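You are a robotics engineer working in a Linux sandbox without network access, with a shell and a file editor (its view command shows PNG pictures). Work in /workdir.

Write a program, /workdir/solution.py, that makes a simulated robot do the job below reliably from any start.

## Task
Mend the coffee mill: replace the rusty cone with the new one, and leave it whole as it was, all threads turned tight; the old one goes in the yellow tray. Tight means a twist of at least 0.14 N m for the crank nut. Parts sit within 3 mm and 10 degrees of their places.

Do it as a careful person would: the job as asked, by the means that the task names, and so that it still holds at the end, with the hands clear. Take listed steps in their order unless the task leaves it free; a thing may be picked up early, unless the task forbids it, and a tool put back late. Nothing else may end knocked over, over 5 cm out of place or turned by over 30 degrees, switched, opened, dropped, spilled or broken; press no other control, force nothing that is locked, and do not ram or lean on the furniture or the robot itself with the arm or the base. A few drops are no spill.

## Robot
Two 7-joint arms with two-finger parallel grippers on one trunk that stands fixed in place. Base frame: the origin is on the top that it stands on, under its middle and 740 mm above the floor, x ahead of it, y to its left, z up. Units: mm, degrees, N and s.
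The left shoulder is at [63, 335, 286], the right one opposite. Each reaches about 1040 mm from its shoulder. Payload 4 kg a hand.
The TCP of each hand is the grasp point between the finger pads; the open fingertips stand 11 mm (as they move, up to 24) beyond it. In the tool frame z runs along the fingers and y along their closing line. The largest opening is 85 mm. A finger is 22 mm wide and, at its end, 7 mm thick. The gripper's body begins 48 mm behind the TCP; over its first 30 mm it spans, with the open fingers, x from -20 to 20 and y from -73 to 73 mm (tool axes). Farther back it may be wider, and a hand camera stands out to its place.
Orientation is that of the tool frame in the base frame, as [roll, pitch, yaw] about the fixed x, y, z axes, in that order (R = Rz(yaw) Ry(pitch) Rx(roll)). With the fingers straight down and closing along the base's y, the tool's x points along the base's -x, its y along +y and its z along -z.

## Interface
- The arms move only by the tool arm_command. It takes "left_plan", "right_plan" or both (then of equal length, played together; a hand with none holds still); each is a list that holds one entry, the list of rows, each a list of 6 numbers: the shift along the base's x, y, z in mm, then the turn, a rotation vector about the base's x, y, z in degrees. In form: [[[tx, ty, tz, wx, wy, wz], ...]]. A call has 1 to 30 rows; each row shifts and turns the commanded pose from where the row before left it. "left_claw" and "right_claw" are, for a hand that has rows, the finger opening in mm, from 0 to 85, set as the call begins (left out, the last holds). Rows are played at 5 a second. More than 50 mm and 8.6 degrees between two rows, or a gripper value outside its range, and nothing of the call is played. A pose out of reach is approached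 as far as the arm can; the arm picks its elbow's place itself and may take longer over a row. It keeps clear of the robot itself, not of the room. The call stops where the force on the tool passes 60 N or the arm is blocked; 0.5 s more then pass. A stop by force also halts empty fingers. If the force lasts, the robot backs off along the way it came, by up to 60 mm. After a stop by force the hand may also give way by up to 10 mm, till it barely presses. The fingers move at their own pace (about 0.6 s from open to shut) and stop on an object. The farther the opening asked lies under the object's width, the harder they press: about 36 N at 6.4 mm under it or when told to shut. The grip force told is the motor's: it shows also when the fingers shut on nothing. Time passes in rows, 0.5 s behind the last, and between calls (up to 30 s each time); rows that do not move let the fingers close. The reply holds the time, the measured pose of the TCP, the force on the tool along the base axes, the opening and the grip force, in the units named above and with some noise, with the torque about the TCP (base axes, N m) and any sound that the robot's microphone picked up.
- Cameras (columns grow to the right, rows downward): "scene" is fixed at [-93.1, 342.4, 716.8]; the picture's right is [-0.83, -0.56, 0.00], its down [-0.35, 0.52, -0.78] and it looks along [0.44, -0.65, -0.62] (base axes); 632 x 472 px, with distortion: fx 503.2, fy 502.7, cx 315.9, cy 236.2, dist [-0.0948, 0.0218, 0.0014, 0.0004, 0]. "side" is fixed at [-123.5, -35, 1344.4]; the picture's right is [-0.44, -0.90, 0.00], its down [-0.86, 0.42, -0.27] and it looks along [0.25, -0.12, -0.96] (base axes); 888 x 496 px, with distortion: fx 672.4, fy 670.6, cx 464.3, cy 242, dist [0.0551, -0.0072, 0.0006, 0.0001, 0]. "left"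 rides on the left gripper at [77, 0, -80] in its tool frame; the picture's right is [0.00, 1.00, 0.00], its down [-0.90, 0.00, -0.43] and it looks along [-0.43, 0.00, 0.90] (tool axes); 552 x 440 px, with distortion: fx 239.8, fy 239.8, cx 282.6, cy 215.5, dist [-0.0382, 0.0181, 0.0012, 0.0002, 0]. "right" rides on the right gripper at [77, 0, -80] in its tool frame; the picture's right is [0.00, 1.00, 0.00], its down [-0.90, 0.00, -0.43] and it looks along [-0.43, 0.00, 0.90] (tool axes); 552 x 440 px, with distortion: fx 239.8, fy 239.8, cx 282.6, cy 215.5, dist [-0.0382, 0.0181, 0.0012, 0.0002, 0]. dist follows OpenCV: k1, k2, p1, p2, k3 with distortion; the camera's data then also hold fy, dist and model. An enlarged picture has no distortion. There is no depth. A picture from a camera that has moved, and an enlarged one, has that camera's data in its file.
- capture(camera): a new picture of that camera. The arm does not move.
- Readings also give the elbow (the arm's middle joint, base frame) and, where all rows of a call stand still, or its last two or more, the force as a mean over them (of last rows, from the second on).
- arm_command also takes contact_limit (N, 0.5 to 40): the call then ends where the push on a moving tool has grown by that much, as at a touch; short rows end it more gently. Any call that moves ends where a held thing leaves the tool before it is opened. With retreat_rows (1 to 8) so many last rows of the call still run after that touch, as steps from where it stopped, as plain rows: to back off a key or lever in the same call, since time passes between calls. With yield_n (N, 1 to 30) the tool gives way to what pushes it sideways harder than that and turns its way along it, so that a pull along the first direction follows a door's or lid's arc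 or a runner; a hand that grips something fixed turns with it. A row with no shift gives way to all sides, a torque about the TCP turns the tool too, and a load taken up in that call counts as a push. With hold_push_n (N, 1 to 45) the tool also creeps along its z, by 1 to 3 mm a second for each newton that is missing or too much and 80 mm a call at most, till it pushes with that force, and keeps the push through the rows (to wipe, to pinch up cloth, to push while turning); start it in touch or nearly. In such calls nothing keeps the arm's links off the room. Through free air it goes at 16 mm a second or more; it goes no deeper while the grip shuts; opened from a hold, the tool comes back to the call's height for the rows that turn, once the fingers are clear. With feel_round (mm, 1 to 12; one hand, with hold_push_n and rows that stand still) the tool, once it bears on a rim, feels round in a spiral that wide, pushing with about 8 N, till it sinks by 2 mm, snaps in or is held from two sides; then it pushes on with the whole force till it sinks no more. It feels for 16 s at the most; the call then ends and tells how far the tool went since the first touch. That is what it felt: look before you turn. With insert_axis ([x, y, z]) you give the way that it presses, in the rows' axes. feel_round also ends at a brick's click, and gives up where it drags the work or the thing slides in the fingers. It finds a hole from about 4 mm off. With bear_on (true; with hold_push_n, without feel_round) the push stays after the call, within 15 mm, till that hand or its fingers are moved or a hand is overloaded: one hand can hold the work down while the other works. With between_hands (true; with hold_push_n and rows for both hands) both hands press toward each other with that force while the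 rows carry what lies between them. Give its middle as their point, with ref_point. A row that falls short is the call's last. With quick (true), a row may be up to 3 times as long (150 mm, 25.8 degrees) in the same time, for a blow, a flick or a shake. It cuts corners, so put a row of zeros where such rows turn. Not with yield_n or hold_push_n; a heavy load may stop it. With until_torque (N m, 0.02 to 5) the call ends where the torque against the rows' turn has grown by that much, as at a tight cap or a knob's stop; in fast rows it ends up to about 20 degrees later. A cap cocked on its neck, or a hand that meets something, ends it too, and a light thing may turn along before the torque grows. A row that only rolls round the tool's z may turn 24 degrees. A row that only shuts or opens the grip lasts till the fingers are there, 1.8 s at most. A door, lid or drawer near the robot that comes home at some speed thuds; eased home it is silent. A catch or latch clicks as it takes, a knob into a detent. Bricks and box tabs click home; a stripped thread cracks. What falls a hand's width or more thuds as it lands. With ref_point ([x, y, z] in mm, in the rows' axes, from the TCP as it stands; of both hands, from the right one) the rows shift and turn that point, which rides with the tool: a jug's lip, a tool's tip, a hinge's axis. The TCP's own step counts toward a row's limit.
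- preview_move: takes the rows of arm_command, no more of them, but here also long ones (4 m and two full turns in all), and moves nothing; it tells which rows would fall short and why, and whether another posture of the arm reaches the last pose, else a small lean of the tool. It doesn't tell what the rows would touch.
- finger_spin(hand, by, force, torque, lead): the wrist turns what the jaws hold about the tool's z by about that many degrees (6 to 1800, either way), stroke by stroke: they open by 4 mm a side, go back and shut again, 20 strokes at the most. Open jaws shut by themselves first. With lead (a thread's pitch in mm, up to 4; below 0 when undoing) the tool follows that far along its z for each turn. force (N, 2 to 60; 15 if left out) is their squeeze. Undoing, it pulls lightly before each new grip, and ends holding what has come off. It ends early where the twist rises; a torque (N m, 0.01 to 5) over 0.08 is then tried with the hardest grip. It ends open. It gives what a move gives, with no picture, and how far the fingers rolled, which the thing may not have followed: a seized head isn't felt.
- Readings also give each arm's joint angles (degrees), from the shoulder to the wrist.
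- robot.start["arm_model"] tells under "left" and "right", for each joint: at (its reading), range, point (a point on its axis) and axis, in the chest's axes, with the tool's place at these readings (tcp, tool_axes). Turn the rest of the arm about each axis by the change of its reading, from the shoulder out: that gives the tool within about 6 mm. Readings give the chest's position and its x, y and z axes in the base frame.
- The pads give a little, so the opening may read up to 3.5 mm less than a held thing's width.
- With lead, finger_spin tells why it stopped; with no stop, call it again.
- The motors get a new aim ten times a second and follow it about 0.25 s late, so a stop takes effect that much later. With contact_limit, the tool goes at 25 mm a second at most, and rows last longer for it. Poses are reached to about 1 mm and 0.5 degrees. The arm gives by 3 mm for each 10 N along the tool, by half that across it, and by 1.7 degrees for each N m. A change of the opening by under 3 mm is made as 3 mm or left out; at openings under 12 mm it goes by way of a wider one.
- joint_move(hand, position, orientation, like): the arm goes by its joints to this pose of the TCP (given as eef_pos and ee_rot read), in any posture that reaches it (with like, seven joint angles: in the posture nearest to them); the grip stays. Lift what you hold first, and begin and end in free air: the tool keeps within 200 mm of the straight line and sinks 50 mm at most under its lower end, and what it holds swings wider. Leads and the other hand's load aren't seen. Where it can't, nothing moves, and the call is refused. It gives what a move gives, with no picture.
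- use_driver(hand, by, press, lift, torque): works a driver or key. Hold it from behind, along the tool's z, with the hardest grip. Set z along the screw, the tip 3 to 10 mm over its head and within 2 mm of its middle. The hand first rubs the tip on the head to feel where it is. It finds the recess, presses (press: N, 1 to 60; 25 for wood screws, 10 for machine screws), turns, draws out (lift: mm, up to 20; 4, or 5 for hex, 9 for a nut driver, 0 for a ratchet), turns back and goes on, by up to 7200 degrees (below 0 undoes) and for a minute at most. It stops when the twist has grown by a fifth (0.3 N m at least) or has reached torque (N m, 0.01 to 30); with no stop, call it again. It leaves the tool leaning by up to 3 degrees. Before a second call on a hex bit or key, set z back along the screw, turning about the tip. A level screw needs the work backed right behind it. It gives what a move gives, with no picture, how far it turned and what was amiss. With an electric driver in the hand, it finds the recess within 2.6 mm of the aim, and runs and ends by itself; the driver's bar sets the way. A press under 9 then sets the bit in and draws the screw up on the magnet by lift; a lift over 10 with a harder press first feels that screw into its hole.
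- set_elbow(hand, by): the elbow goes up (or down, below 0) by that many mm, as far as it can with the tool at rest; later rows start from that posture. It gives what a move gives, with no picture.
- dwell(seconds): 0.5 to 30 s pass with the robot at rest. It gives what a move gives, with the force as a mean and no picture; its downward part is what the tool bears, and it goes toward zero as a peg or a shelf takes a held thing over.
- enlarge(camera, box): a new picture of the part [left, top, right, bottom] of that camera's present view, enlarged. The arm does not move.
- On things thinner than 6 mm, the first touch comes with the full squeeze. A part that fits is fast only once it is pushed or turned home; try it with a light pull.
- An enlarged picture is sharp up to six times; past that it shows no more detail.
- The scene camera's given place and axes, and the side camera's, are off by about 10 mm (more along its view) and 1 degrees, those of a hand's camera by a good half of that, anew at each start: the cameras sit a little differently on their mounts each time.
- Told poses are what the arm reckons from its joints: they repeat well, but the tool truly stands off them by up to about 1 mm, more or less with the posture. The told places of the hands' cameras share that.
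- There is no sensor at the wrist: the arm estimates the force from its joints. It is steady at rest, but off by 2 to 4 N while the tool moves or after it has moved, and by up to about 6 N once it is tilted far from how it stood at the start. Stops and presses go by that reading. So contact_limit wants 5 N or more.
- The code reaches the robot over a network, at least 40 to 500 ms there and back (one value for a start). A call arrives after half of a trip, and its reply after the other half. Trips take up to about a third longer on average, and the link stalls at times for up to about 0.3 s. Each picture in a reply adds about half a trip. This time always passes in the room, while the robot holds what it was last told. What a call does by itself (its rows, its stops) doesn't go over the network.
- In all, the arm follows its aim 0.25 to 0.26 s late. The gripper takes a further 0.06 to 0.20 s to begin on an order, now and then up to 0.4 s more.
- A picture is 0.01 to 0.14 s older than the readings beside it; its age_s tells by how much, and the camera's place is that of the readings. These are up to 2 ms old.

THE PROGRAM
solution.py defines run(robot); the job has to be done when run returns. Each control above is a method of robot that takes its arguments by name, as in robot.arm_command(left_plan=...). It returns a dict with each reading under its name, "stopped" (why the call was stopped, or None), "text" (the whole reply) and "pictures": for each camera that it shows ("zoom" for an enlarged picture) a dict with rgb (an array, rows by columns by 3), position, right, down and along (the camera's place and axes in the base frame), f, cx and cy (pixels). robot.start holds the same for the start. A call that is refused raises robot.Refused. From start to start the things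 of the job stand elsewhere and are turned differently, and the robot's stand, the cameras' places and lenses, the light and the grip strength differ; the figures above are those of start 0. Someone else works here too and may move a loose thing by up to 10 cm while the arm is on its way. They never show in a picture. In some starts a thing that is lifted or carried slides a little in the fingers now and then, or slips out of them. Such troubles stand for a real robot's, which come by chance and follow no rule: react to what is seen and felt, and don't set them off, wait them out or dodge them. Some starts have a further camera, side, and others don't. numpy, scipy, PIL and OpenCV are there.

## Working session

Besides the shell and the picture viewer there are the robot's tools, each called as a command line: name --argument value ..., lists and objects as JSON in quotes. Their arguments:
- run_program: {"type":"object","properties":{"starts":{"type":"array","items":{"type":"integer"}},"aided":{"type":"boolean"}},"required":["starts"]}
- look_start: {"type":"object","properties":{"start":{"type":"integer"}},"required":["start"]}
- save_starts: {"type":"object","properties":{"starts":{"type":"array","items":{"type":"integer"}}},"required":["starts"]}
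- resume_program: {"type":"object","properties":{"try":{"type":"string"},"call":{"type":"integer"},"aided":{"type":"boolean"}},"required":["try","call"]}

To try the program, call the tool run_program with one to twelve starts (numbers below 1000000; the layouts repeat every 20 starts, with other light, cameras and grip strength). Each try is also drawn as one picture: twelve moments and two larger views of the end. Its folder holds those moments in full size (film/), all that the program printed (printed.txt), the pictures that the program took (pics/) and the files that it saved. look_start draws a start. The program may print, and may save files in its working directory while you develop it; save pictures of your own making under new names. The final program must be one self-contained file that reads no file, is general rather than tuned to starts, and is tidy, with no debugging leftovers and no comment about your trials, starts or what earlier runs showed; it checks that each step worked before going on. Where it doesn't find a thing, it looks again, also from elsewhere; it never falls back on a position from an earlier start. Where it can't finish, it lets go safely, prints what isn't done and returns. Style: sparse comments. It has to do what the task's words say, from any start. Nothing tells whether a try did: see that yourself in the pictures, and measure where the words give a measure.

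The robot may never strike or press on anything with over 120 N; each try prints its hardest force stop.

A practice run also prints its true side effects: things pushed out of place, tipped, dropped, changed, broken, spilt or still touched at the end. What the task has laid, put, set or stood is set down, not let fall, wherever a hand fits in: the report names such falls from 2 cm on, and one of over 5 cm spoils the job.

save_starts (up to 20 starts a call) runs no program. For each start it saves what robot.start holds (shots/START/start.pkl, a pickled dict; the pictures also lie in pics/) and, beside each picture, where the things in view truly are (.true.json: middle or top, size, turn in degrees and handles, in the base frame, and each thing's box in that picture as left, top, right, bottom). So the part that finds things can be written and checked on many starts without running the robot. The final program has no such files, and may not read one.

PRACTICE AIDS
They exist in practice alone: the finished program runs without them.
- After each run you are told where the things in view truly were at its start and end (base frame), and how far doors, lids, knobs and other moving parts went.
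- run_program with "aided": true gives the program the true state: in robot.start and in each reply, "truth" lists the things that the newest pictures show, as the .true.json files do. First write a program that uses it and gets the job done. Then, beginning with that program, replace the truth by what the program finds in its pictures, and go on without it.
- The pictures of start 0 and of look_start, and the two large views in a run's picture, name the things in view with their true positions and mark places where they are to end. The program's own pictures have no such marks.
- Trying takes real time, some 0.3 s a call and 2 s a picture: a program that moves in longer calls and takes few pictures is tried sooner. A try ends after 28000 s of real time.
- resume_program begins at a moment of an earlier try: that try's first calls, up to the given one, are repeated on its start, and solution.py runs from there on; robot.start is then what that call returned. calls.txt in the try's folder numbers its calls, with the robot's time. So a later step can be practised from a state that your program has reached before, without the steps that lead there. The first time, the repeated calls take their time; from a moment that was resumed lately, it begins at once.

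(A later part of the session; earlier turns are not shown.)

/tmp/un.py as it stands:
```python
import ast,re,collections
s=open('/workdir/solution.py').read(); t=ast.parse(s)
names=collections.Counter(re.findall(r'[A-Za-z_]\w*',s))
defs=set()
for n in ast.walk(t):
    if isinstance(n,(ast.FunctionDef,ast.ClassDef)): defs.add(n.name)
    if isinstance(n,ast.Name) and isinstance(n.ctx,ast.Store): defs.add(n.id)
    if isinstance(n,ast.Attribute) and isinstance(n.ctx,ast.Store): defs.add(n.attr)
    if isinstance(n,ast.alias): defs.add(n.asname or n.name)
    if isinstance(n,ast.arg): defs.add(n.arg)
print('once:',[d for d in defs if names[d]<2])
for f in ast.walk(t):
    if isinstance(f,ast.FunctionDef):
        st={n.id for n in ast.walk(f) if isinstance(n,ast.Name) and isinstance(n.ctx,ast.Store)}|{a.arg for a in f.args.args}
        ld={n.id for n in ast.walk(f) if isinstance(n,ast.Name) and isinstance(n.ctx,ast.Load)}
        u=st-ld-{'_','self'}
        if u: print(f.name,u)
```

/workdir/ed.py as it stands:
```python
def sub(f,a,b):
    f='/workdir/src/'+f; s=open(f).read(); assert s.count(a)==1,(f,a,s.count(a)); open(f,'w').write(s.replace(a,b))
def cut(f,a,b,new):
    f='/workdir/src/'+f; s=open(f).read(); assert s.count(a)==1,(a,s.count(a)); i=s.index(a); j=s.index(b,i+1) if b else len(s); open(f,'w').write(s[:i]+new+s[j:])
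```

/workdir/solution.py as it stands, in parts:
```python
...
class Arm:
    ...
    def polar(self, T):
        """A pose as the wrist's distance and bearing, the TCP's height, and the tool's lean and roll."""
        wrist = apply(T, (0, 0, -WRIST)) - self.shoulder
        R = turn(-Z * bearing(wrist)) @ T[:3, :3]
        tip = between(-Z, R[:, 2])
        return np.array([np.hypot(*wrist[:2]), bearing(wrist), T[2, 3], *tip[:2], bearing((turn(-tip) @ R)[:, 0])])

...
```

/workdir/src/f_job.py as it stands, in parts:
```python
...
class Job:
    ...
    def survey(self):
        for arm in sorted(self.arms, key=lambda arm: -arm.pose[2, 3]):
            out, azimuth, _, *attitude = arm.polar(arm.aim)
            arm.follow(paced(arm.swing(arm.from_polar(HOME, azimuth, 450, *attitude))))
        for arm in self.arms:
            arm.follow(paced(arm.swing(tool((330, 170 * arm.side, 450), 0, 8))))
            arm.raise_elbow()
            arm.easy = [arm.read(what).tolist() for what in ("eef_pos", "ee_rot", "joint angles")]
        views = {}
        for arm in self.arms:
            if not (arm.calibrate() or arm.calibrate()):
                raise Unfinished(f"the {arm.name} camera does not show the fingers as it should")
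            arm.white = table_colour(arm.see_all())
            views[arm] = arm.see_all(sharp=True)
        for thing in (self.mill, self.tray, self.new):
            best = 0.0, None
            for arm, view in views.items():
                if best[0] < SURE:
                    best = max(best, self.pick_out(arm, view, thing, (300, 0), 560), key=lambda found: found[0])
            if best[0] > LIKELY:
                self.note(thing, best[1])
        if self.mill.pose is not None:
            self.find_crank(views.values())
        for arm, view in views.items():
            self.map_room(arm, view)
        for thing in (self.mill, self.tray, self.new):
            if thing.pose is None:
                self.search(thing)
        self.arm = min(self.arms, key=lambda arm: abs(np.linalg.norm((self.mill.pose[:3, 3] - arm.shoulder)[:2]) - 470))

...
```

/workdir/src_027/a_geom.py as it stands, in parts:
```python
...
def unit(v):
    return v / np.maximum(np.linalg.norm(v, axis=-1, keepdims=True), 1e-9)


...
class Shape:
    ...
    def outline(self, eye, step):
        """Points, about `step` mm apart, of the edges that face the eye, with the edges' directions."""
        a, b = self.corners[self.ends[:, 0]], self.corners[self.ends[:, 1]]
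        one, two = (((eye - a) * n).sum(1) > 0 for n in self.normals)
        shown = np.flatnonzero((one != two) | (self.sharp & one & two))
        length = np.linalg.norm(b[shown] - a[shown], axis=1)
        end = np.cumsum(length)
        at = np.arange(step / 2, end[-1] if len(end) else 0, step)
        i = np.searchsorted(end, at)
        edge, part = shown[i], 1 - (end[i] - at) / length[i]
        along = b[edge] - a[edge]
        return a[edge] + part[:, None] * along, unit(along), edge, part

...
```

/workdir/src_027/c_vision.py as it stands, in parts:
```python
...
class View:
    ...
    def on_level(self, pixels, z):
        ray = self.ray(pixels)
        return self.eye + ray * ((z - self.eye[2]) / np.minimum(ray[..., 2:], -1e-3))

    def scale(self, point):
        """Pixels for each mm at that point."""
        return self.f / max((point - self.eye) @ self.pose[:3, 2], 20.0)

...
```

```bash
cd /workdir && cat src/b_models.py src/c_wfind.py
```

```text
# ---------------------------------------------------------------- the things, in mm

def lobed(outer, inner, z, lobes):
    points = ring(1, z, n=8 * lobes)
    points[:, :2] *= (inner + (outer - inner) * np.cos(np.arange(8 * lobes) * np.pi / 8) ** 2)[:, None]
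    return points


def rounded(half_x, half_y, radius, z):
    return np.vstack([ring(radius, z, x, y, 16)[np.arange(4 * k, 4 * k + 5) % 16]
                      for k, (x, y, _) in enumerate(square(half_x - radius, half_y - radius, 0))])


SIDES = (1, -1)
RIM, SHAFT_TOP, PIN_X, KNOB_X, TRAY_FLOOR = 84.0, 125.0, 58.4, 76.3, 4.0
NUT_TIGHT, NUT_LOOSE, NUT_OPENING, PITCH, TIGHT = 114.3, 121.0, 39, 1.0, 0.14

MILL = Shape(
    [block(65, 65, 0, 6.5), block(57.3, 57.3, 43, 50.5)]
    + [block(7.6, 8.7, 76.5, RIM, k * 58.7) for k in SIDES]
    + [lathe([(3, RIM), (3, 93.3), (2.3, 94.5)], k * PIN_X, n=16) for k in SIDES],
    marks=[ring(51.4, RIM, n=64), ring(47.4, RIM, n=64)],
    blind=[block(52, 52, 6.5, 43)]
    + [np.array([heading(a + b) * r + Z * z for b in (0, 22.5) for r, z in ((19.2, 50), (22, 50), (48.4, 83.5), (51, 83.5))])
       for a in np.arange(16) * 22.5])
SHAFT = Shape([lathe([(4, 50), (4, 102.2)], n=16), block(2.95, 2.95, 102.2, 112.7),
               lathe([(3, 112.7), (3, 123.5), (2, SHAFT_TOP)], n=16)])
CONE = Shape(
    [lathe([(8.9, 14.5), (8.9, 33)])],
    smooth=[np.vstack([lobed(r, 0.87 * r, z, 9) for r, z in ((18, 0), (17.5, 3.5), (15.2, 9), (11.5, 13.2), (9, 14.5))])],
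    marks=[ring(4.55, 33), lobed(18, 15.7, 1.4, 9)], under=[ring(4.55, 0), lobed(18, 15.7, 0, 9)])
BAR = Shape(
    [block(67, 9, 0, 6.2), lathe([(8.9, 6.2), (8.9, 17.8)])],
    smooth=[np.vstack([square(11.5 + half, half, z, k * 29.4)
                       for half, z in ((7, 6.2), (7, 11.3), (6.6, 12.7), (5.6, 13.6), (4.3, 14))]) for k in SIDES],
    marks=[ring(4.75, 17.8)] + [ring(3.6, 6.2, k * PIN_X) for k in SIDES],
    under=[ring(4.75, 0)] + [ring(3.6, 0, k * PIN_X) for k in SIDES])
CRANK = Shape(
    [block(9, 9, 0, 12), block(38.2, 5.9, 4, 10, 46.5)],
    smooth=[lathe([(5.5, 19), (11.6, 27), (12.4, 31), (12.2, 35), (11, 38), (7, 39.8)], KNOB_X, n=24),
            lathe([(4.8, 10), (4.8, 19)], KNOB_X, n=16)],
    marks=[square(4.1, 4.1, 12)], under=[square(4.1, 4.1, 0)])
NUT = Shape(
    [lathe([(13, 4.8), (13, 15.8)])],
    smooth=[lathe([(8.9, 15.8), (7.4, 18), (5.2, 19.8), (2, 20.9)], n=24), lathe([(7, 0), (7, 4.8)], n=24)],
    marks=[ring(9, 15.9)], under=[ring(3.2, 0)])
TRAY = Shape([np.vstack([rounded(49.8, 42.4, 8, z) for z in (0, 22)])], marks=[rounded(47.3, 39.9, 6, 22)])
TRAY_WALLS = Shape(blind=[block(48, 41, 0, 2)] + [block(1.3, 42, 0, 22, k * 48.5) for k in SIDES]
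                   + [block(49, 1.3, 0, 22, 0, k * 41.1) for k in SIDES])


# Boxes that the pads can take: middle, half sizes, closing axis, and how poor a hold it is. The first is the plain one.
PINCHES = {
    CONE: [((0, 0, 27), (0, 8.75, 6), 1, 0), ((0, 0, 1.5), (0, 17.2, 1.5), 1, 14)],
    NUT: [((0, 0, 10.5), (0, 13.25, 5), 1, 0)],
    BAR: [((0, 0, 8.6), (0, 9, 8.6), 1, 0), ((0, 0, 18.1), (8.9, 0, 0), 0, 4), ((0, 0, 8.9), (7, 7, 8.9), 2, 3)]
    + [((k * 40, 0, 3.1), (10, 9, 3.1), 1, 6) for k in SIDES] + [((k * 28, 0, 7), (10, 5, 7), 2, 4) for k in SIDES],
    CRANK: [((0, 0, 9), (9, 9, 3), 1, 0), ((0, 0, 5), (9, 9, 5), 1, 3), ((0, 0, 6), (8, 8, 6), 2, 3),
            ((38, 0, 7), (10, 5.9, 3), 1, 5), ((KNOB_X, 0, 32), (12.4, 0, 3), 0, 4), ((KNOB_X, 0, 32), (0, 12.4, 3), 1, 10)]}


class Thing:
    """A loose thing. `colour` bounds the layers of a View at the points `tinted`, against the table's."""

    def __init__(self, name, shape, period, tinted, colour, body=None):
        self.name, self.shape, self.body, self.period = name, shape, body or shape, period
        self.round = period < 180
        self.tinted, self.colour = tinted, np.array(colour, float).T
        self.pose, self.views, self.lost = None, [], False

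    def alike(self, A, B, shift=10, angle=25):
        """Whether two poses are nearly the same, for all that the thing's shape can tell."""
        spin = 0 if self.round else wrap(bearing((inverse(A) @ B)[:, 0]), self.period)
        return (np.linalg.norm(apply(A, self.shape.middle) - apply(B, self.shape.middle)) < shift
                and lean(inverse(A) @ B) < angle and abs(spin) < angle)


def toppling(hull, weight):
    """For each direction of the compass that may point down, the one that does once the thing has come to rest."""
    solid, share = ConvexHull(hull), np.linspace(0, 1, 30)[:, None, None, None]
    faces = solid.equations[:, :3]
    edges = unit(faces[:, None] * (1 - share) + faces[solid.neighbors] * share).reshape(-1, 3)
    downs = np.vstack([COMPASS.data, edges[np.unique((edges * 40).round(), axis=0, return_index=True)[1]]])
    height = ((hull - weight) @ downs.T).max(0)
    lowest = np.array([near[height[near].argmin()] for near in cKDTree(downs).query_ball_point(downs, 0.14)])
    for _ in range(6):
        lowest = lowest[lowest]
    return downs[lowest[:COMPASS.n]]


class Part(Thing):
    """A part of the mill. `home` is its proper pose on the mill, `seat` its present one, `weight` its centre of mass."""

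    def __init__(self, name, shape, period, tinted, colour, home, weight):
        super().__init__(name, shape, period, tinted, colour)
        self.home = self.seat = home
        self.points = speckle(pieces(shape), 7)
        self.hull, self.weight = shape.bulk[ConvexHull(shape.bulk).vertices], np.array(weight, float)
        self.ends = toppling(self.hull, self.weight)
        self.rest = self.lying(self.ends[-1])
        self.rests = [self.lying(down) for down in self.ends[::9]] + [self.rest] * 30
        self.misses, self.tried = 0, []

    def lying(self, down):
        """The pose on the table in which that direction of the part points down."""
        R = turn(between(down, -Z)) if down[2] < 0.999 else turn(180 * X)
        return frame(-Z * (self.hull @ R[2]).min(), R)


def yaws(thing, step):
    return np.linspace(0, thing.period, int(np.ceil(thing.period / step)), endpoint=False) if thing.period else [0.0]


CAMERA = frame((77, 0, -80), turn(-Y * 25.5) @ turn(Z * 90))


def fingertip(opening):
    """How far the fingers reach beyond the TCP."""
    return np.sqrt(57.15 ** 2 - (opening / 2 - 7) ** 2) - 34


def pads(opening):
    tip, face = fingertip(opening), 0.5085 * opening
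    rubber = [(11.1, tip - 36.3)] + [(6.9 + 4.2 * np.cos(a), tip - 4.2 + 4.2 * np.sin(a)) for a in np.arange(4) * np.pi / 6]
    return Shape([block(11.1, 2.6, tip - 37, tip - 2.6, 0, k * (face + 4.1)) for k in SIDES],
                 smooth=[np.array([(j * x, k * (face + y), z) for x, z in rubber for j in SIDES for y in (0, 1.5)])
                         for k in SIDES],
                 blind=[block(13, 8, tip - 67, tip - 37.5, 0, k * (face + 12)) for k in SIDES])


@lru_cache(maxsize=None)
def gripper(opening):
    """The room that the fingers and the palm take up, in the tool's frame."""
    tip, face = fingertip(opening), opening / 2
    links = [(11.3, [(face, tip), (face + 7.3, tip), (face + 13.5, tip - 9), (face + 15, tip - 37), (face, tip - 37)]),
             (14, [(face + 2, tip - 38), (face + 14, tip - 33), (face + 32, tip - 52), (face + 24, tip - 64)]),
             (20, [(face + 1, tip - 40), (face + 13, tip - 38), (face + 15, tip - 48), (21, -90), (6, -84)]),
             (15, [(face + 18, tip - 52), (face + 32, tip - 46), (63 + 0.15 * opening, -72), (45, -92)])]
    return Shape(blind=[np.array([(j * x, k * y, z) for y, z in side for j in SIDES]) for x, side in links for k in SIDES]
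                 + [block(24, 20, -79, -48), lathe([(34, -56), (39, -79)], n=12)])


@lru_cache(maxsize=None)
def finger_points(opening, step):
    """Points of the fingers, which grow a little longer as they shut."""
    tip, face = fingertip(max(opening - 15, 14)), opening / 2
    outline = [(7.3, 0, 0), (7.3, 3, 0), (11.2, 0, 3.6), (11.2, 7.3, 3), (7.3, 7.3, 1.5), (11.2, 13.5, 10),
               (11.2, 15, 37), (11.2, 0, 37)]
    corners = [np.array([(j * x, k * (face + y), tip - z) for x, y, z in outline for j in SIDES]) for k in SIDES]
    return np.vstack([*corners, speckle(corners, step)])


@lru_cache(maxsize=None)
def palm_points(opening, step):
    """Points of the rest of the hand, with its camera and wrist."""
    near = pieces(gripper(opening))[2:] + [block(26, 46, -112, -68, 70)]
    return np.vstack([speckle(near, step), speckle([lathe([(49, -78), (50, -350)], n=12)], 20)])


def hand_points(opening, fine=False):
    return np.vstack([finger_points(opening, 3 if fine else 7), palm_points(opening, 7 if fine else 20)])


# ---------------------------------------------------------------- finding a part that lies any way up

RANDOM = np.random.default_rng(1)


@lru_cache(maxsize=None)
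def sketches(shape):
    """For each direction of the compass, points of the edges that show from there, and their directions."""
    drawn = []
    for eye in shape.middle + 250 * COMPASS.data:
        points, along, _, _ = shape.outline(eye, shape.radius / 16)
        shown = np.flatnonzero(~shape.hides(points, eye))
        shown = shown[np.linspace(0, len(shown) - 1, 64).astype(int)]
        drawn.append([points[shown], along[shown]])
    return np.array(drawn)


class Sight:
    """A view, made ready for rating many poses of a part that lies among known things."""

    def __init__(self, view, part, known, hidden, explained):
        self.view, self.part = view, part
        self.mask = np.float16((view.coloured(part) & ~bare_table(view, hidden) & ~hidden) * (1 - 0.6 * explained))
        pixels = grid(*(np.arange(1, n, 3) for n in view.size[::-1]))[:, ::-1]
        rays = view.ray(pixels)
        depth = view.eye[2] / np.maximum(-rays[:, 2], 0.05)
        for shape, T in known:
            on = np.flatnonzero(view.pick(view.stencil([apply(T, shape.bulk)]), view.eye + 100 * rays))
            depth[on] = np.minimum(depth[on], shape.first_hit(apply(inverse(T), view.eye), rays[on] @ T[:3, :3]))
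        depth = np.float32(depth).reshape(-1, len(range(1, view.size[0], 3)))
        self.depth = np.float16(cv2.resize(depth, view.size, interpolation=cv2.INTER_NEAREST) * ~hidden)

    def look_up(self, points):
        """The pixel of each point, and whether it is in plain view."""
        pixels = self.view.project(points).round().astype(int)
        u, v = np.moveaxis(pixels.clip(0, self.view.size - 1), -1, 0)
        return (v, u), self.view.covers(pixels) & ((points - self.view.eye) @ self.view.pose[:3, 2] < self.depth[v, u] + 3)

    def tint(self, poses):
        at, shown = self.look_up(swept(poses, self.part.tinted))
        return ((self.mask[at] * shown).sum(1) + 0.3) / (shown.sum(1) + 1)

    def rate(self, poses, blur):
        """How well the picture bears out each pose; `blur` is in mm."""
        view, shape = self.view, self.part.shape
        field = view.field(blur * view.scale(poses[:, :3, 3].mean(0)))
        eyes = np.einsum("nji,nj->ni", poses[:, :3, :3], view.eye - poses[:, :3, 3]) - shape.middle
        points, along = np.moveaxis(sketches(shape)[COMPASS.query(unit(eyes))[1]], 1, 0)
        world = swept(poses, points)
        du, dv = np.moveaxis(unit(view.project(swept(poses, points + along)) - view.project(world)), -1, 0)
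        at, shown = self.look_up(world)
        met = (field[at] * np.stack([dv * dv - du * du, -2 * du * dv], -1)).sum(-1)
        edges = (met * shown).sum(1) / (0.6 * shown.sum(1) + 0.4 * shown.shape[1])
        return edges * np.minimum(0.2 + self.tint(poses), 0.9)

    def guesses(self, room, centre, n=10000, rounds=15):
        """Poses that put the part on pixels of its colour: at rest on the table, or any way up before a known thing."""
        part, view, found = self.part, self.view, []
        v, u = 2 * np.indices(self.mask[::2, ::2].shape).reshape(2, -1)
        points = view.eye + view.ray(np.c_[u, v]) * self.depth[v, u, None]
        weight = self.mask[v, u] ** 2 * np.where(room.height[room.index(points)] > 15, 0.1, 1)
        weight = weight / (1 + (np.linalg.norm((points - centre)[:, :2], axis=1) / 140) ** 4) + 1e-9
        for chosen in RANDOM.choice(len(weight), (rounds, n), p=weight / weight.sum()):
            rays = view.ray(np.c_[u[chosen], v[chosen]])
            depth = self.depth[v[chosen], u[chosen]] - RANDOM.uniform(4, 45, n)
            poses = np.array(part.rests)[RANDOM.integers(len(part.rests), size=n)]
            poses[:, :3, :3] = turn(Z * RANDOM.uniform(0, 360, (n, 1))) @ poses[:, :3, :3]
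            odd = RANDOM.random(n) < 0.5
            poses[odd, :3, :3] = turn(RANDOM.normal(size=(odd.sum(), 3)) * (110 if part.round else 25)) @ poses[odd, :3, :3]
            anchors = swept(poses, part.tinted[RANDOM.integers(len(part.tinted), size=(n, 1))])[:, 0]
            depth[~odd] = ((anchors[:, 2] - view.eye[2]) / rays[:, 2])[~odd]
            poses[:, :3, 3] += view.eye + rays * depth[:, None] - anchors
            found.append(poses[self.tint(poses) > 0.35])
        return np.vstack(found)


class Hunt:
    """The sights of one part that lies somewhere in the room."""

    def __init__(self, part, room, known):
        self.part, self.room, self.known = part, room, known
        self.sights, self.seeds = [], np.zeros((0, 4, 4))

    def rate(self, poses, blur):
        """How well the sights bear out each pose, and less where the part cannot lie."""
        if len(poses) > 1500:
            return np.concatenate([self.rate(half, blur) for half in np.array_split(poses, 2)])
        points = swept(poses, self.part.points[::len(self.part.points) // 24])
        sunk = (clearance(points, self.known, 0) < -2).mean(1)
        taken = (self.room.height[self.room.index(points)] > 15).mean(1)
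        chance = np.exp(-5 * sunk - 0.4 * taken) * np.where(poses[:, 2, 2] > 0.95, 1, 0.94)
        return np.mean([sight.rate(poses, blur) for sight in self.sights], 0) * chance

    def distinct(self, poses, scores, count):
        """The best poses, leaving out those that are nearly the same as a better one."""
        poses = poses[np.argsort(-scores)[:3000]]
        marks = swept(poses, self.part.shape.middle + np.array([-12 * Z, 12 * Z, (0 if self.part.round else 30) * X]))
        left, kept = np.ones(len(poses), bool), []
        while left.any() and len(kept) < count:
            kept.append(left.argmax())
            left &= np.linalg.norm(marks - marks[kept[-1]], axis=2).max(1) > 6
        return poses[kept]

    def climb(self, seeds, spreads, n=60):
        """Improve each seed by trying poses near it, within ever smaller spreads in mm."""
        middle, extent = self.part.tinted.mean(0), np.ptp(self.part.hull, axis=0)
        for spread in spreads:
            poses = np.repeat(seeds, n, 0)
            size = spread * RANDOM.uniform(0.2, 1, (len(poses), 1)) * (np.arange(len(poses)) % n > 0)[:, None]
            steps = RANDOM.normal(size=(3, len(poses), 3)) * size
            anchors = swept(poses, middle[None])[:, 0]
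            anchors += 0.6 * steps[0] + 1.5 * steps[1][:, :1] * unit(anchors - self.sights[-1].view.eye)
            poses[:, :3, :3] = poses[:, :3, :3] @ turn(steps[2] * 200 / np.sqrt(extent @ extent - extent ** 2))
            poses[:, :3, 3] = anchors - poses[:, :3, :3] @ middle
            poses[:, 2, 3] -= swept(poses, self.part.hull)[..., 2].min(1).clip(max=0)
            scores = self.rate(poses, max(0.5 * spread, 0.5)).reshape(-1, n)
            seeds = poses.reshape(-1, n, 4, 4)[np.arange(len(seeds)), scores.argmax(1)]
        return self.distinct(seeds, scores.max(1), len(seeds))

    def add(self, sight, centre, hints):
        """Take in one more sight. Gives how well two sights bear out the likeliest pose, and that pose."""
        self.sights.append(sight)
        guesses = np.vstack([sight.guesses(self.room, centre), self.seeds, hints])
        seeds = [self.climb(self.distinct(guesses, self.rate(guesses, blur), 40), blur * np.array([2, 2, 1.5, 1.5]))[:10]
                 for blur in ((0.9, 1.6) if self.part.round else (1.4, 2.5))]
        self.seeds = self.climb(np.vstack(seeds), (2, 1.5, 1.5, 1, 1))
        views, shape = [sight.view for sight in self.sights], self.part.shape
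        fits = np.array([fit(views, shape, T, (2, 2, 2, 5, 5, 5), 1.5, self.known, pivot=shape.middle)
                         for T in self.seeds[:5]])
        shares = np.array([[agreement([view], shape, T, self.known)[0] for T in fits] for view in views])
        shares = np.sort([np.zeros(len(fits)), *shares], 0)[-2]
        scores = self.rate(fits, 0.75)
        best = np.argmax(shares + scores)
        return shares[best] + scores[best] * (len(views) > 1), fits[best]
```

```bash
cd /workdir && cat src/c_vision.py; sed -n 973p solution.py
```

```text
# ---------------------------------------------------------------- fitting shapes to pictures

class View:
    """An undistorted picture, the pose of its camera, and what is known to stand in the way."""

    def __init__(self, picture, pose, screens=(), white=0.0):
        self.rgb = np.ascontiguousarray(picture["rgb"])
        self.pose, self.screens, self.white = pose, list(screens), white
        self.f, self.centre = picture["f"], np.array([picture["cx"], picture["cy"]])
        self.size = np.array(self.rgb.shape[1::-1])
        r, g, b = np.moveaxis(np.log(cv2.GaussianBlur(self.rgb.astype(np.float32), (0, 0), 0.8) + 12), 2, 0)
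        self.layers = np.dstack([(r + g + b) / 3, 0.8 * (r - g), 0.6 * (g - b)])
        steps = np.linalg.norm(self.layers[:, 2:] - self.layers[:, :-2], axis=2) / 2
        self.faint = 0.008 + 3 * float(np.median(steps))
        self.fields = {}

    @property
    def eye(self):
        return self.pose[:3, 3]

    def project(self, points):
        local = (points - self.eye) @ self.pose[:3, :3]
        return local[..., :2] / np.maximum(local[..., 2:], 1.0) * self.f + self.centre

    def covers(self, pixels, border=2):
        return ((pixels >= border) & (pixels <= self.size - 1 - border)).all(-1)

    def ray(self, pixels):
        flat = (np.asarray(pixels, float) - self.centre) / self.f
        return np.concatenate([flat, np.ones_like(flat[..., :1])], -1) @ self.pose[:3, :3].T

    def on_level(self, pixels, z):
        ray = self.ray(pixels)
        return self.eye + ray * ((z - self.eye[2]) / np.minimum(ray[..., 2:], -1e-3))

    def scale(self, point):
        """Pixels for each mm at that point."""
        return self.f / max((point - self.eye) @ self.pose[:3, 2], 20.0)

    def pick(self, image, points):
        """The image's values at these points, and zero outside it."""
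        pixels = self.project(points).round().astype(int)
        inside = pixels.clip(0, self.size - 1)
        return image[inside[..., 1], inside[..., 0]] * self.covers(pixels, 0)

    def coloured(self, thing):
        return cv2.inRange(self.layers, *(thing.colour + self.white)) > 0

    def stencil(self, pieces, grow=0):
        """The pixels that these convex sets of points cover."""
        image = np.zeros(self.rgb.shape[:2], np.uint8)
        for points in pieces:
            cv2.fillConvexPoly(image, cv2.convexHull(self.project(points).clip(-2e4, 2e4).round().astype(np.int32)), 1)
        return cv2.dilate(image, np.ones((2 * grow + 1,) * 2, np.uint8)) > 0

    def screened(self, points, screens=(), margin=0.6):
        hidden = np.zeros(len(points), bool)
        for shape, T in [*self.screens, *screens]:
            back = inverse(T)
            hidden |= shape.hides(apply(back, points), apply(back, self.eye), margin)
        return hidden

    def edges(self, shape, T, screens=(), spacing=5.0, border=3):
        """Edge points of the shape that this view should show: place, direction, pixel, normal."""
        eye, middle = apply(inverse(T), self.eye), apply(T, shape.middle)
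        if not self.covers(self.project(middle), border - 1.5 * shape.radius * self.scale(middle)):
            return np.zeros((0, 3)), np.zeros((0, 2)), np.zeros((0, 2))
        step = max(spacing / self.scale(middle), 0.3)
        local, along, edge, part = shape.outline(eye, step)
        points = apply(T, local)
        pixels = self.project(points)
        keep = np.flatnonzero(self.covers(pixels, border))
        keep = keep[~shape.hides(local[keep], eye)]
        keep = keep[~self.screened(points[keep], screens)]
        run = self.project(apply(T, local[keep] + 0.1 * along[keep])) - pixels[keep]
        return local[keep], pixels[keep], unit(run)[:, ::-1] * [1, -1]

    def field(self, blur):
        """The picture's edges as vectors at twice their angle, spread over `blur` pixels."""
        if 0 not in self.fields:
            gx, gy = (cv2.Sobel(self.layers, cv2.CV_32F, i, 1 - i) / 8 for i in (1, 0))
            doubled = np.dstack([(gx * gx - gy * gy).sum(2), 2 * (gx * gy).sum(2)])
            power = np.linalg.norm(doubled, axis=2)
            angle = np.arctan2(doubled[..., 1], doubled[..., 0]) / 2
            v, u = np.indices(power.shape, dtype=np.float32)
            ahead, behind = (cv2.remap(power, u + k * np.cos(angle), v + k * np.sin(angle), cv2.INTER_LINEAR)
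                             for k in SIDES)
            crest = (power >= ahead) & (power >= behind)
            self.fields[0] = np.float16(doubled * (crest / (power + self.faint ** 2))[..., None])
        blur = 1.4 ** round(np.log(max(blur, 1.0)) / np.log(1.4))
        if blur not in self.fields:
            soft = cv2.GaussianBlur(np.float32(self.fields[0]), (0, 0), blur) * 2.5 * blur
            soft[[0, -1]], soft[:, [0, -1]] = 0, 0
            self.fields[blur] = np.float16(soft / np.maximum(np.linalg.norm(soft, axis=2, keepdims=True), 1))
        return self.fields[blur]

    def profiles(self, pixels, normals, offsets):
        """Contrast across each edge point, at evenly spaced offsets along its normal."""
        gap = offsets[1] - offsets[0]
        reach = np.r_[offsets[0] - gap, offsets, offsets[-1] + gap]
        total = 0
        for side in (-1.5, 0, 1.5):
            start = pixels + side * normals[:, ::-1] * [1, -1]
            at = (start[:, None] + reach[:, None] * normals[:, None]).astype(np.float32)
            total = total + cv2.remap(self.layers, at, None, cv2.INTER_LINEAR, borderMode=cv2.BORDER_REPLICATE)
        return np.linalg.norm(total[:, 2:] - total[:, :-2], axis=2) / (6 * gap)

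    def peaks(self, pixels, normals, reach):
        """Where edges cross each normal, and how clear (0 to 1) each is."""
        offsets = np.arange(-np.ceil(reach) - 1, np.ceil(reach) + 1.5)
        contrast = self.profiles(pixels, normals, offsets)
        before, here, after = contrast[:, :-2], contrast[:, 1:-1], contrast[:, 2:]
        fine = 0.5 * (before - after) / np.minimum(before - 2 * here + after, -1e-9)
        clear = here ** 2 / (here ** 2 + self.faint ** 2) * (0.6 + 0.4 * here / (here + 0.1))
        return offsets[1:-1] + fine.clip(-0.5, 0.5), clear * ((here >= before) & (here > after))


def nudge(T, step, pivot):
    """T after a shift and a turn about the pivot, both in the axes of the frame `pivot`."""
    return pivot @ frame(step[:3], turn(step[3:])) @ inverse(pivot) @ T


def slopes(view, points, normals, pivot):
    """How far each edge point moves along its normal for each of nudge's six numbers."""
    R = view.pose[:3, :3]
    local = (points - view.eye) @ R
    depth = local[:, 2:]
    push = np.c_[normals, -(normals * local[:, :2]).sum(1, keepdims=True) / depth] * view.f / depth
    push = push @ R.T @ pivot[:3, :3]
    return np.c_[push, np.cross(apply(inverse(pivot), points), push) * np.pi / 180]


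def attraction(at, clear, offset, width):
    """The mean place of the edges near each offset, and how much to trust it."""
    pull = clear * np.exp(-0.5 * ((at - offset[:, None]) / width) ** 2)
    total = pull.sum(1)
    return (pull * at).sum(1) / (total + 1e-9), total / (total + 0.25)


def agreement(views, shape, T, screens=(), slack=0.35):
    """The share of the shape's edges that the pictures bear out, and their length in mm."""
    hits, length = [np.zeros(0)], 0.0
    for view in views:
        local, pixels, normals = view.edges(shape, T, screens)
        if len(local):
            scale = view.scale(apply(T, shape.middle))
            width = max(0.9, slack * scale)
            at, clear = view.peaks(pixels, normals, 2 * width)
            hits.append((clear * np.exp(-0.5 * (at / width) ** 2)).max(1))
            length = max(length, len(local) * max(5.0 / scale, 0.3))
    hits = np.concatenate(hits)
    return (float(hits.sum() / (len(hits) + 3)), length)


def scan(view, shape, T, shifts, blur, screens=()):
    """How well the shape's edges meet the picture's when T is moved by each shift; `blur` is in mm."""
    scale = view.scale(apply(T, shape.middle))
    local, _, normals = view.edges(shape, T, screens, spacing=max(2.0, blur * scale), border=-60)
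    doubled = np.c_[normals[:, 0] ** 2 - normals[:, 1] ** 2, 2 * normals[:, 0] * normals[:, 1]]
    pixels = view.project(apply(T, local) + shifts[:, None]).round().clip(0, view.size - 1).astype(int)
    whole = len(shape.outline(apply(inverse(T), view.eye), max(2.0 / scale, blur))[0])
    found = view.field(blur * scale)[pixels[..., 1], pixels[..., 0]]
    return np.einsum("nmk,mk->n", found, doubled) / max(len(local), 0.4 * whole)


def adjust(sights, T, spread, reach, axes=np.eye(3), pivot=(0, 0, 0), mount_spread=(0,) * 6):
    """Refine T, and the camera's place on its mount, from (view, shape, screens, fixed pose or None) sights."""
    spread = np.maximum(np.r_[spread, mount_spread].astype(float), 1e-4)
    moved, mount = np.zeros(12), np.eye(4)
    for stage_reach in (reach, min(reach / 2.5, 1.5), 0.5):
        found = []
        for view, shape, screens, fixed in sights:
            pose = T if fixed is None else fixed
            local, pixels, normals = view.edges(shape, pose, screens)
            if len(local):
                wide = np.clip(stage_reach * view.scale(apply(pose, shape.middle)), 2.0, 45.0)
                found.append((view, fixed, local, pixels, normals, wide, *view.peaks(pixels, normals, 1.6 * wide)))
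        for narrow in (0.7, 0.7, 0.55, 0.45, 0.35, 0.3, 0.25, 0.25):
            about = frame(apply(T, pivot), axes[:3, :3])
            stiffness, force = np.diag(spread ** -2), -moved * spread ** -2
            for view, fixed, local, pixels, normals, wide, at, clear in found:
                points = apply(T if fixed is None else fixed, local)
                offset = ((view.project(points) - pixels) * normals).sum(1)
                width = max(wide * narrow, 0.8)
                goal, trust = attraction(at, clear, offset, width)
                J = np.c_[slopes(view, points, normals, about) * (fixed is None),
                          -slopes(view, points, normals, view.pose)]
                weight = 0.15 * trust / width ** 2
                stiffness += (J.T * weight) @ J
                force += J.T @ (weight * (goal - offset))
            step = np.linalg.solve(stiffness, force)
            T, moved = nudge(T, step[:6], about), moved + step
            if any(mount_spread):
                change = frame(step[6:9], turn(step[9:]))
                mount = mount @ change
                for view in {sight[0] for sight in sights}:
                    view.pose = view.pose @ change
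    return T, mount


def fit(views, shape, T, spread, reach=3.0, screens=(), axes=np.eye(3), pivot=(0, 0, 0)):
    """Refine T. `spread` is how far each of its six numbers is expected to be off, in `axes`."""
    return adjust([(view, shape, screens, None) for view in views], T, spread, reach, axes, pivot)[0]


def stitch(tiles, whole, zoom=2):
    """One sharp picture from enlarged parts of a view, each brought to the exposure of the whole."""
    size = tuple(zoom * np.array(whole["rgb"].shape[1::-1]))
    f, cx, cy = zoom * whole["f"], zoom * whole["cx"], zoom * whole["cy"]
    rgb = None
    for tile in [whole, *tiles]:
        k = f / tile["f"]
        warp = np.array([[k, 0, cx - k * tile["cx"]], [0, k, cy - k * tile["cy"]]])
        laid = cv2.warpAffine(np.dstack([tile["rgb"], np.ones_like(tile["rgb"][..., 0])]).astype(np.float32), warp, size)
        if rgb is None:
            rgb = laid[..., :3]
        inside = laid[..., 3] > 0.99
        rgb[inside] = laid[inside, :3] * np.median((rgb[inside] + 1) / (laid[inside, :3] + 1))
    return {"rgb": rgb.clip(0, 255).astype(np.uint8), "f": f, "cx": cx, "cy": cy}


def colour_share(view, thing, T, screens=()):
    points = apply(T, thing.tinted)
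    shown = view.covers(view.project(points)) & ~view.screened(points, screens)
    return (view.pick(view.coloured(thing), points[shown]).sum() + 0.5) / (shown.sum() + 1)


def spot(view, thing, cells, rests, blur, bare, screens=(), count=4):
    """The likeliest poses of a thing that rests, in one of the given ways, on one of the cells amid bare table."""
    mask = view.coloured(thing)
    middles = cells + Z * thing.shape.middle[2]
    away = view.pick(cv2.distanceTransform(np.uint8(~mask), cv2.DIST_L2, 3) + 1e-3, middles)
    cells, found = cells[(away > 0) & (away < 1.5 * thing.shape.radius * view.scale(middles.mean(0)))], []
    patches = np.floor(cells[:, :2] / 70) @ [1000, 1]
    for patch in (cells[patches == number] for number in np.unique(patches)):
        for rest in rests:
            places = patch[view.pick(mask, apply(rest, thing.tinted) + patch[:, None]).mean(1) > 0.45]
            if not len(places):
                continue
            middle = places.mean(0)
            score = scan(view, thing.shape, shifted(rest, middle), places - middle, blur, screens)
            T = shifted(rest, places[score.argmax()])
            around = ring(1.3 * thing.shape.radius + 8, 0, *apply(T, thing.shape.middle)[:2])
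            found.append((score.max() * (0.5 + min(view.pick(bare, around).mean(), 0.5)), T))
    best = []
    for _, T in sorted(found, key=lambda item: -item[0]):
        if len(best) < count and not any(thing.alike(T, other) for other in best):
            best.append(T)
    return best
    """Ways to let go over a level top, with the hand steep or flat: (cost, pose). `care` weighs how upright the part ends."""
```

```bash
cd /workdir && grep -n "on_level" *.py | grep -v "^sol" | head; cat > /tmp/e.py <<'E'
from ed import *
cut('c_vision.py','    def on_level(','    def scale(','')
sub('c_vision.py','''"""Edge points of the shape that this view should show: place, direction, pixel, normal."""''','''"""Edge points of the shape that this view should show: place, pixel, normal."""''')
sub('c_vision.py','local, along, edge, part = shape.outline(eye, step)','local, along = shape.outline(eye, step)')
sub('c_wfind.py','points, along, _, _ = shape.outline(','points, along = shape.outline(')
sub('a_geom.py','unit(along), edge, part','unit(along)')
sub('f_job.py','out, azimuth, _, *attitude = arm.polar(arm.aim)','_, azimuth, _, *attitude = arm.polar(arm.aim)')
sub('d_sgrasp.py','''"""Ways to let go over a level top, with the hand steep or flat: (cost, pose). `care` weighs how upright the part ends."""''','''"""Ways to let go over a level top, hand steep or flat: (cost, pose). `care` weighs how upright the part ends."""''')
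E
python /tmp/e.py; grep -n "outline(" *.py src/*.py | grep -v "^sol"; ./mk.sh final; python /tmp/un.py; cp -r src src_031; cp solution.py sol_031.py
```

```text
src/a_geom.py:169:    def outline(self, eye, step):
src/c_vision.py:67:        local, along = shape.outline(eye, step)
src/c_vision.py:159:    whole = len(shape.outline(apply(inverse(T), view.eye), max(2.0 / scale, blur))[0])
src/c_wfind.py:13:        points, along = shape.outline(eye, shape.radius / 16)
2056 solution.py
once: []
```

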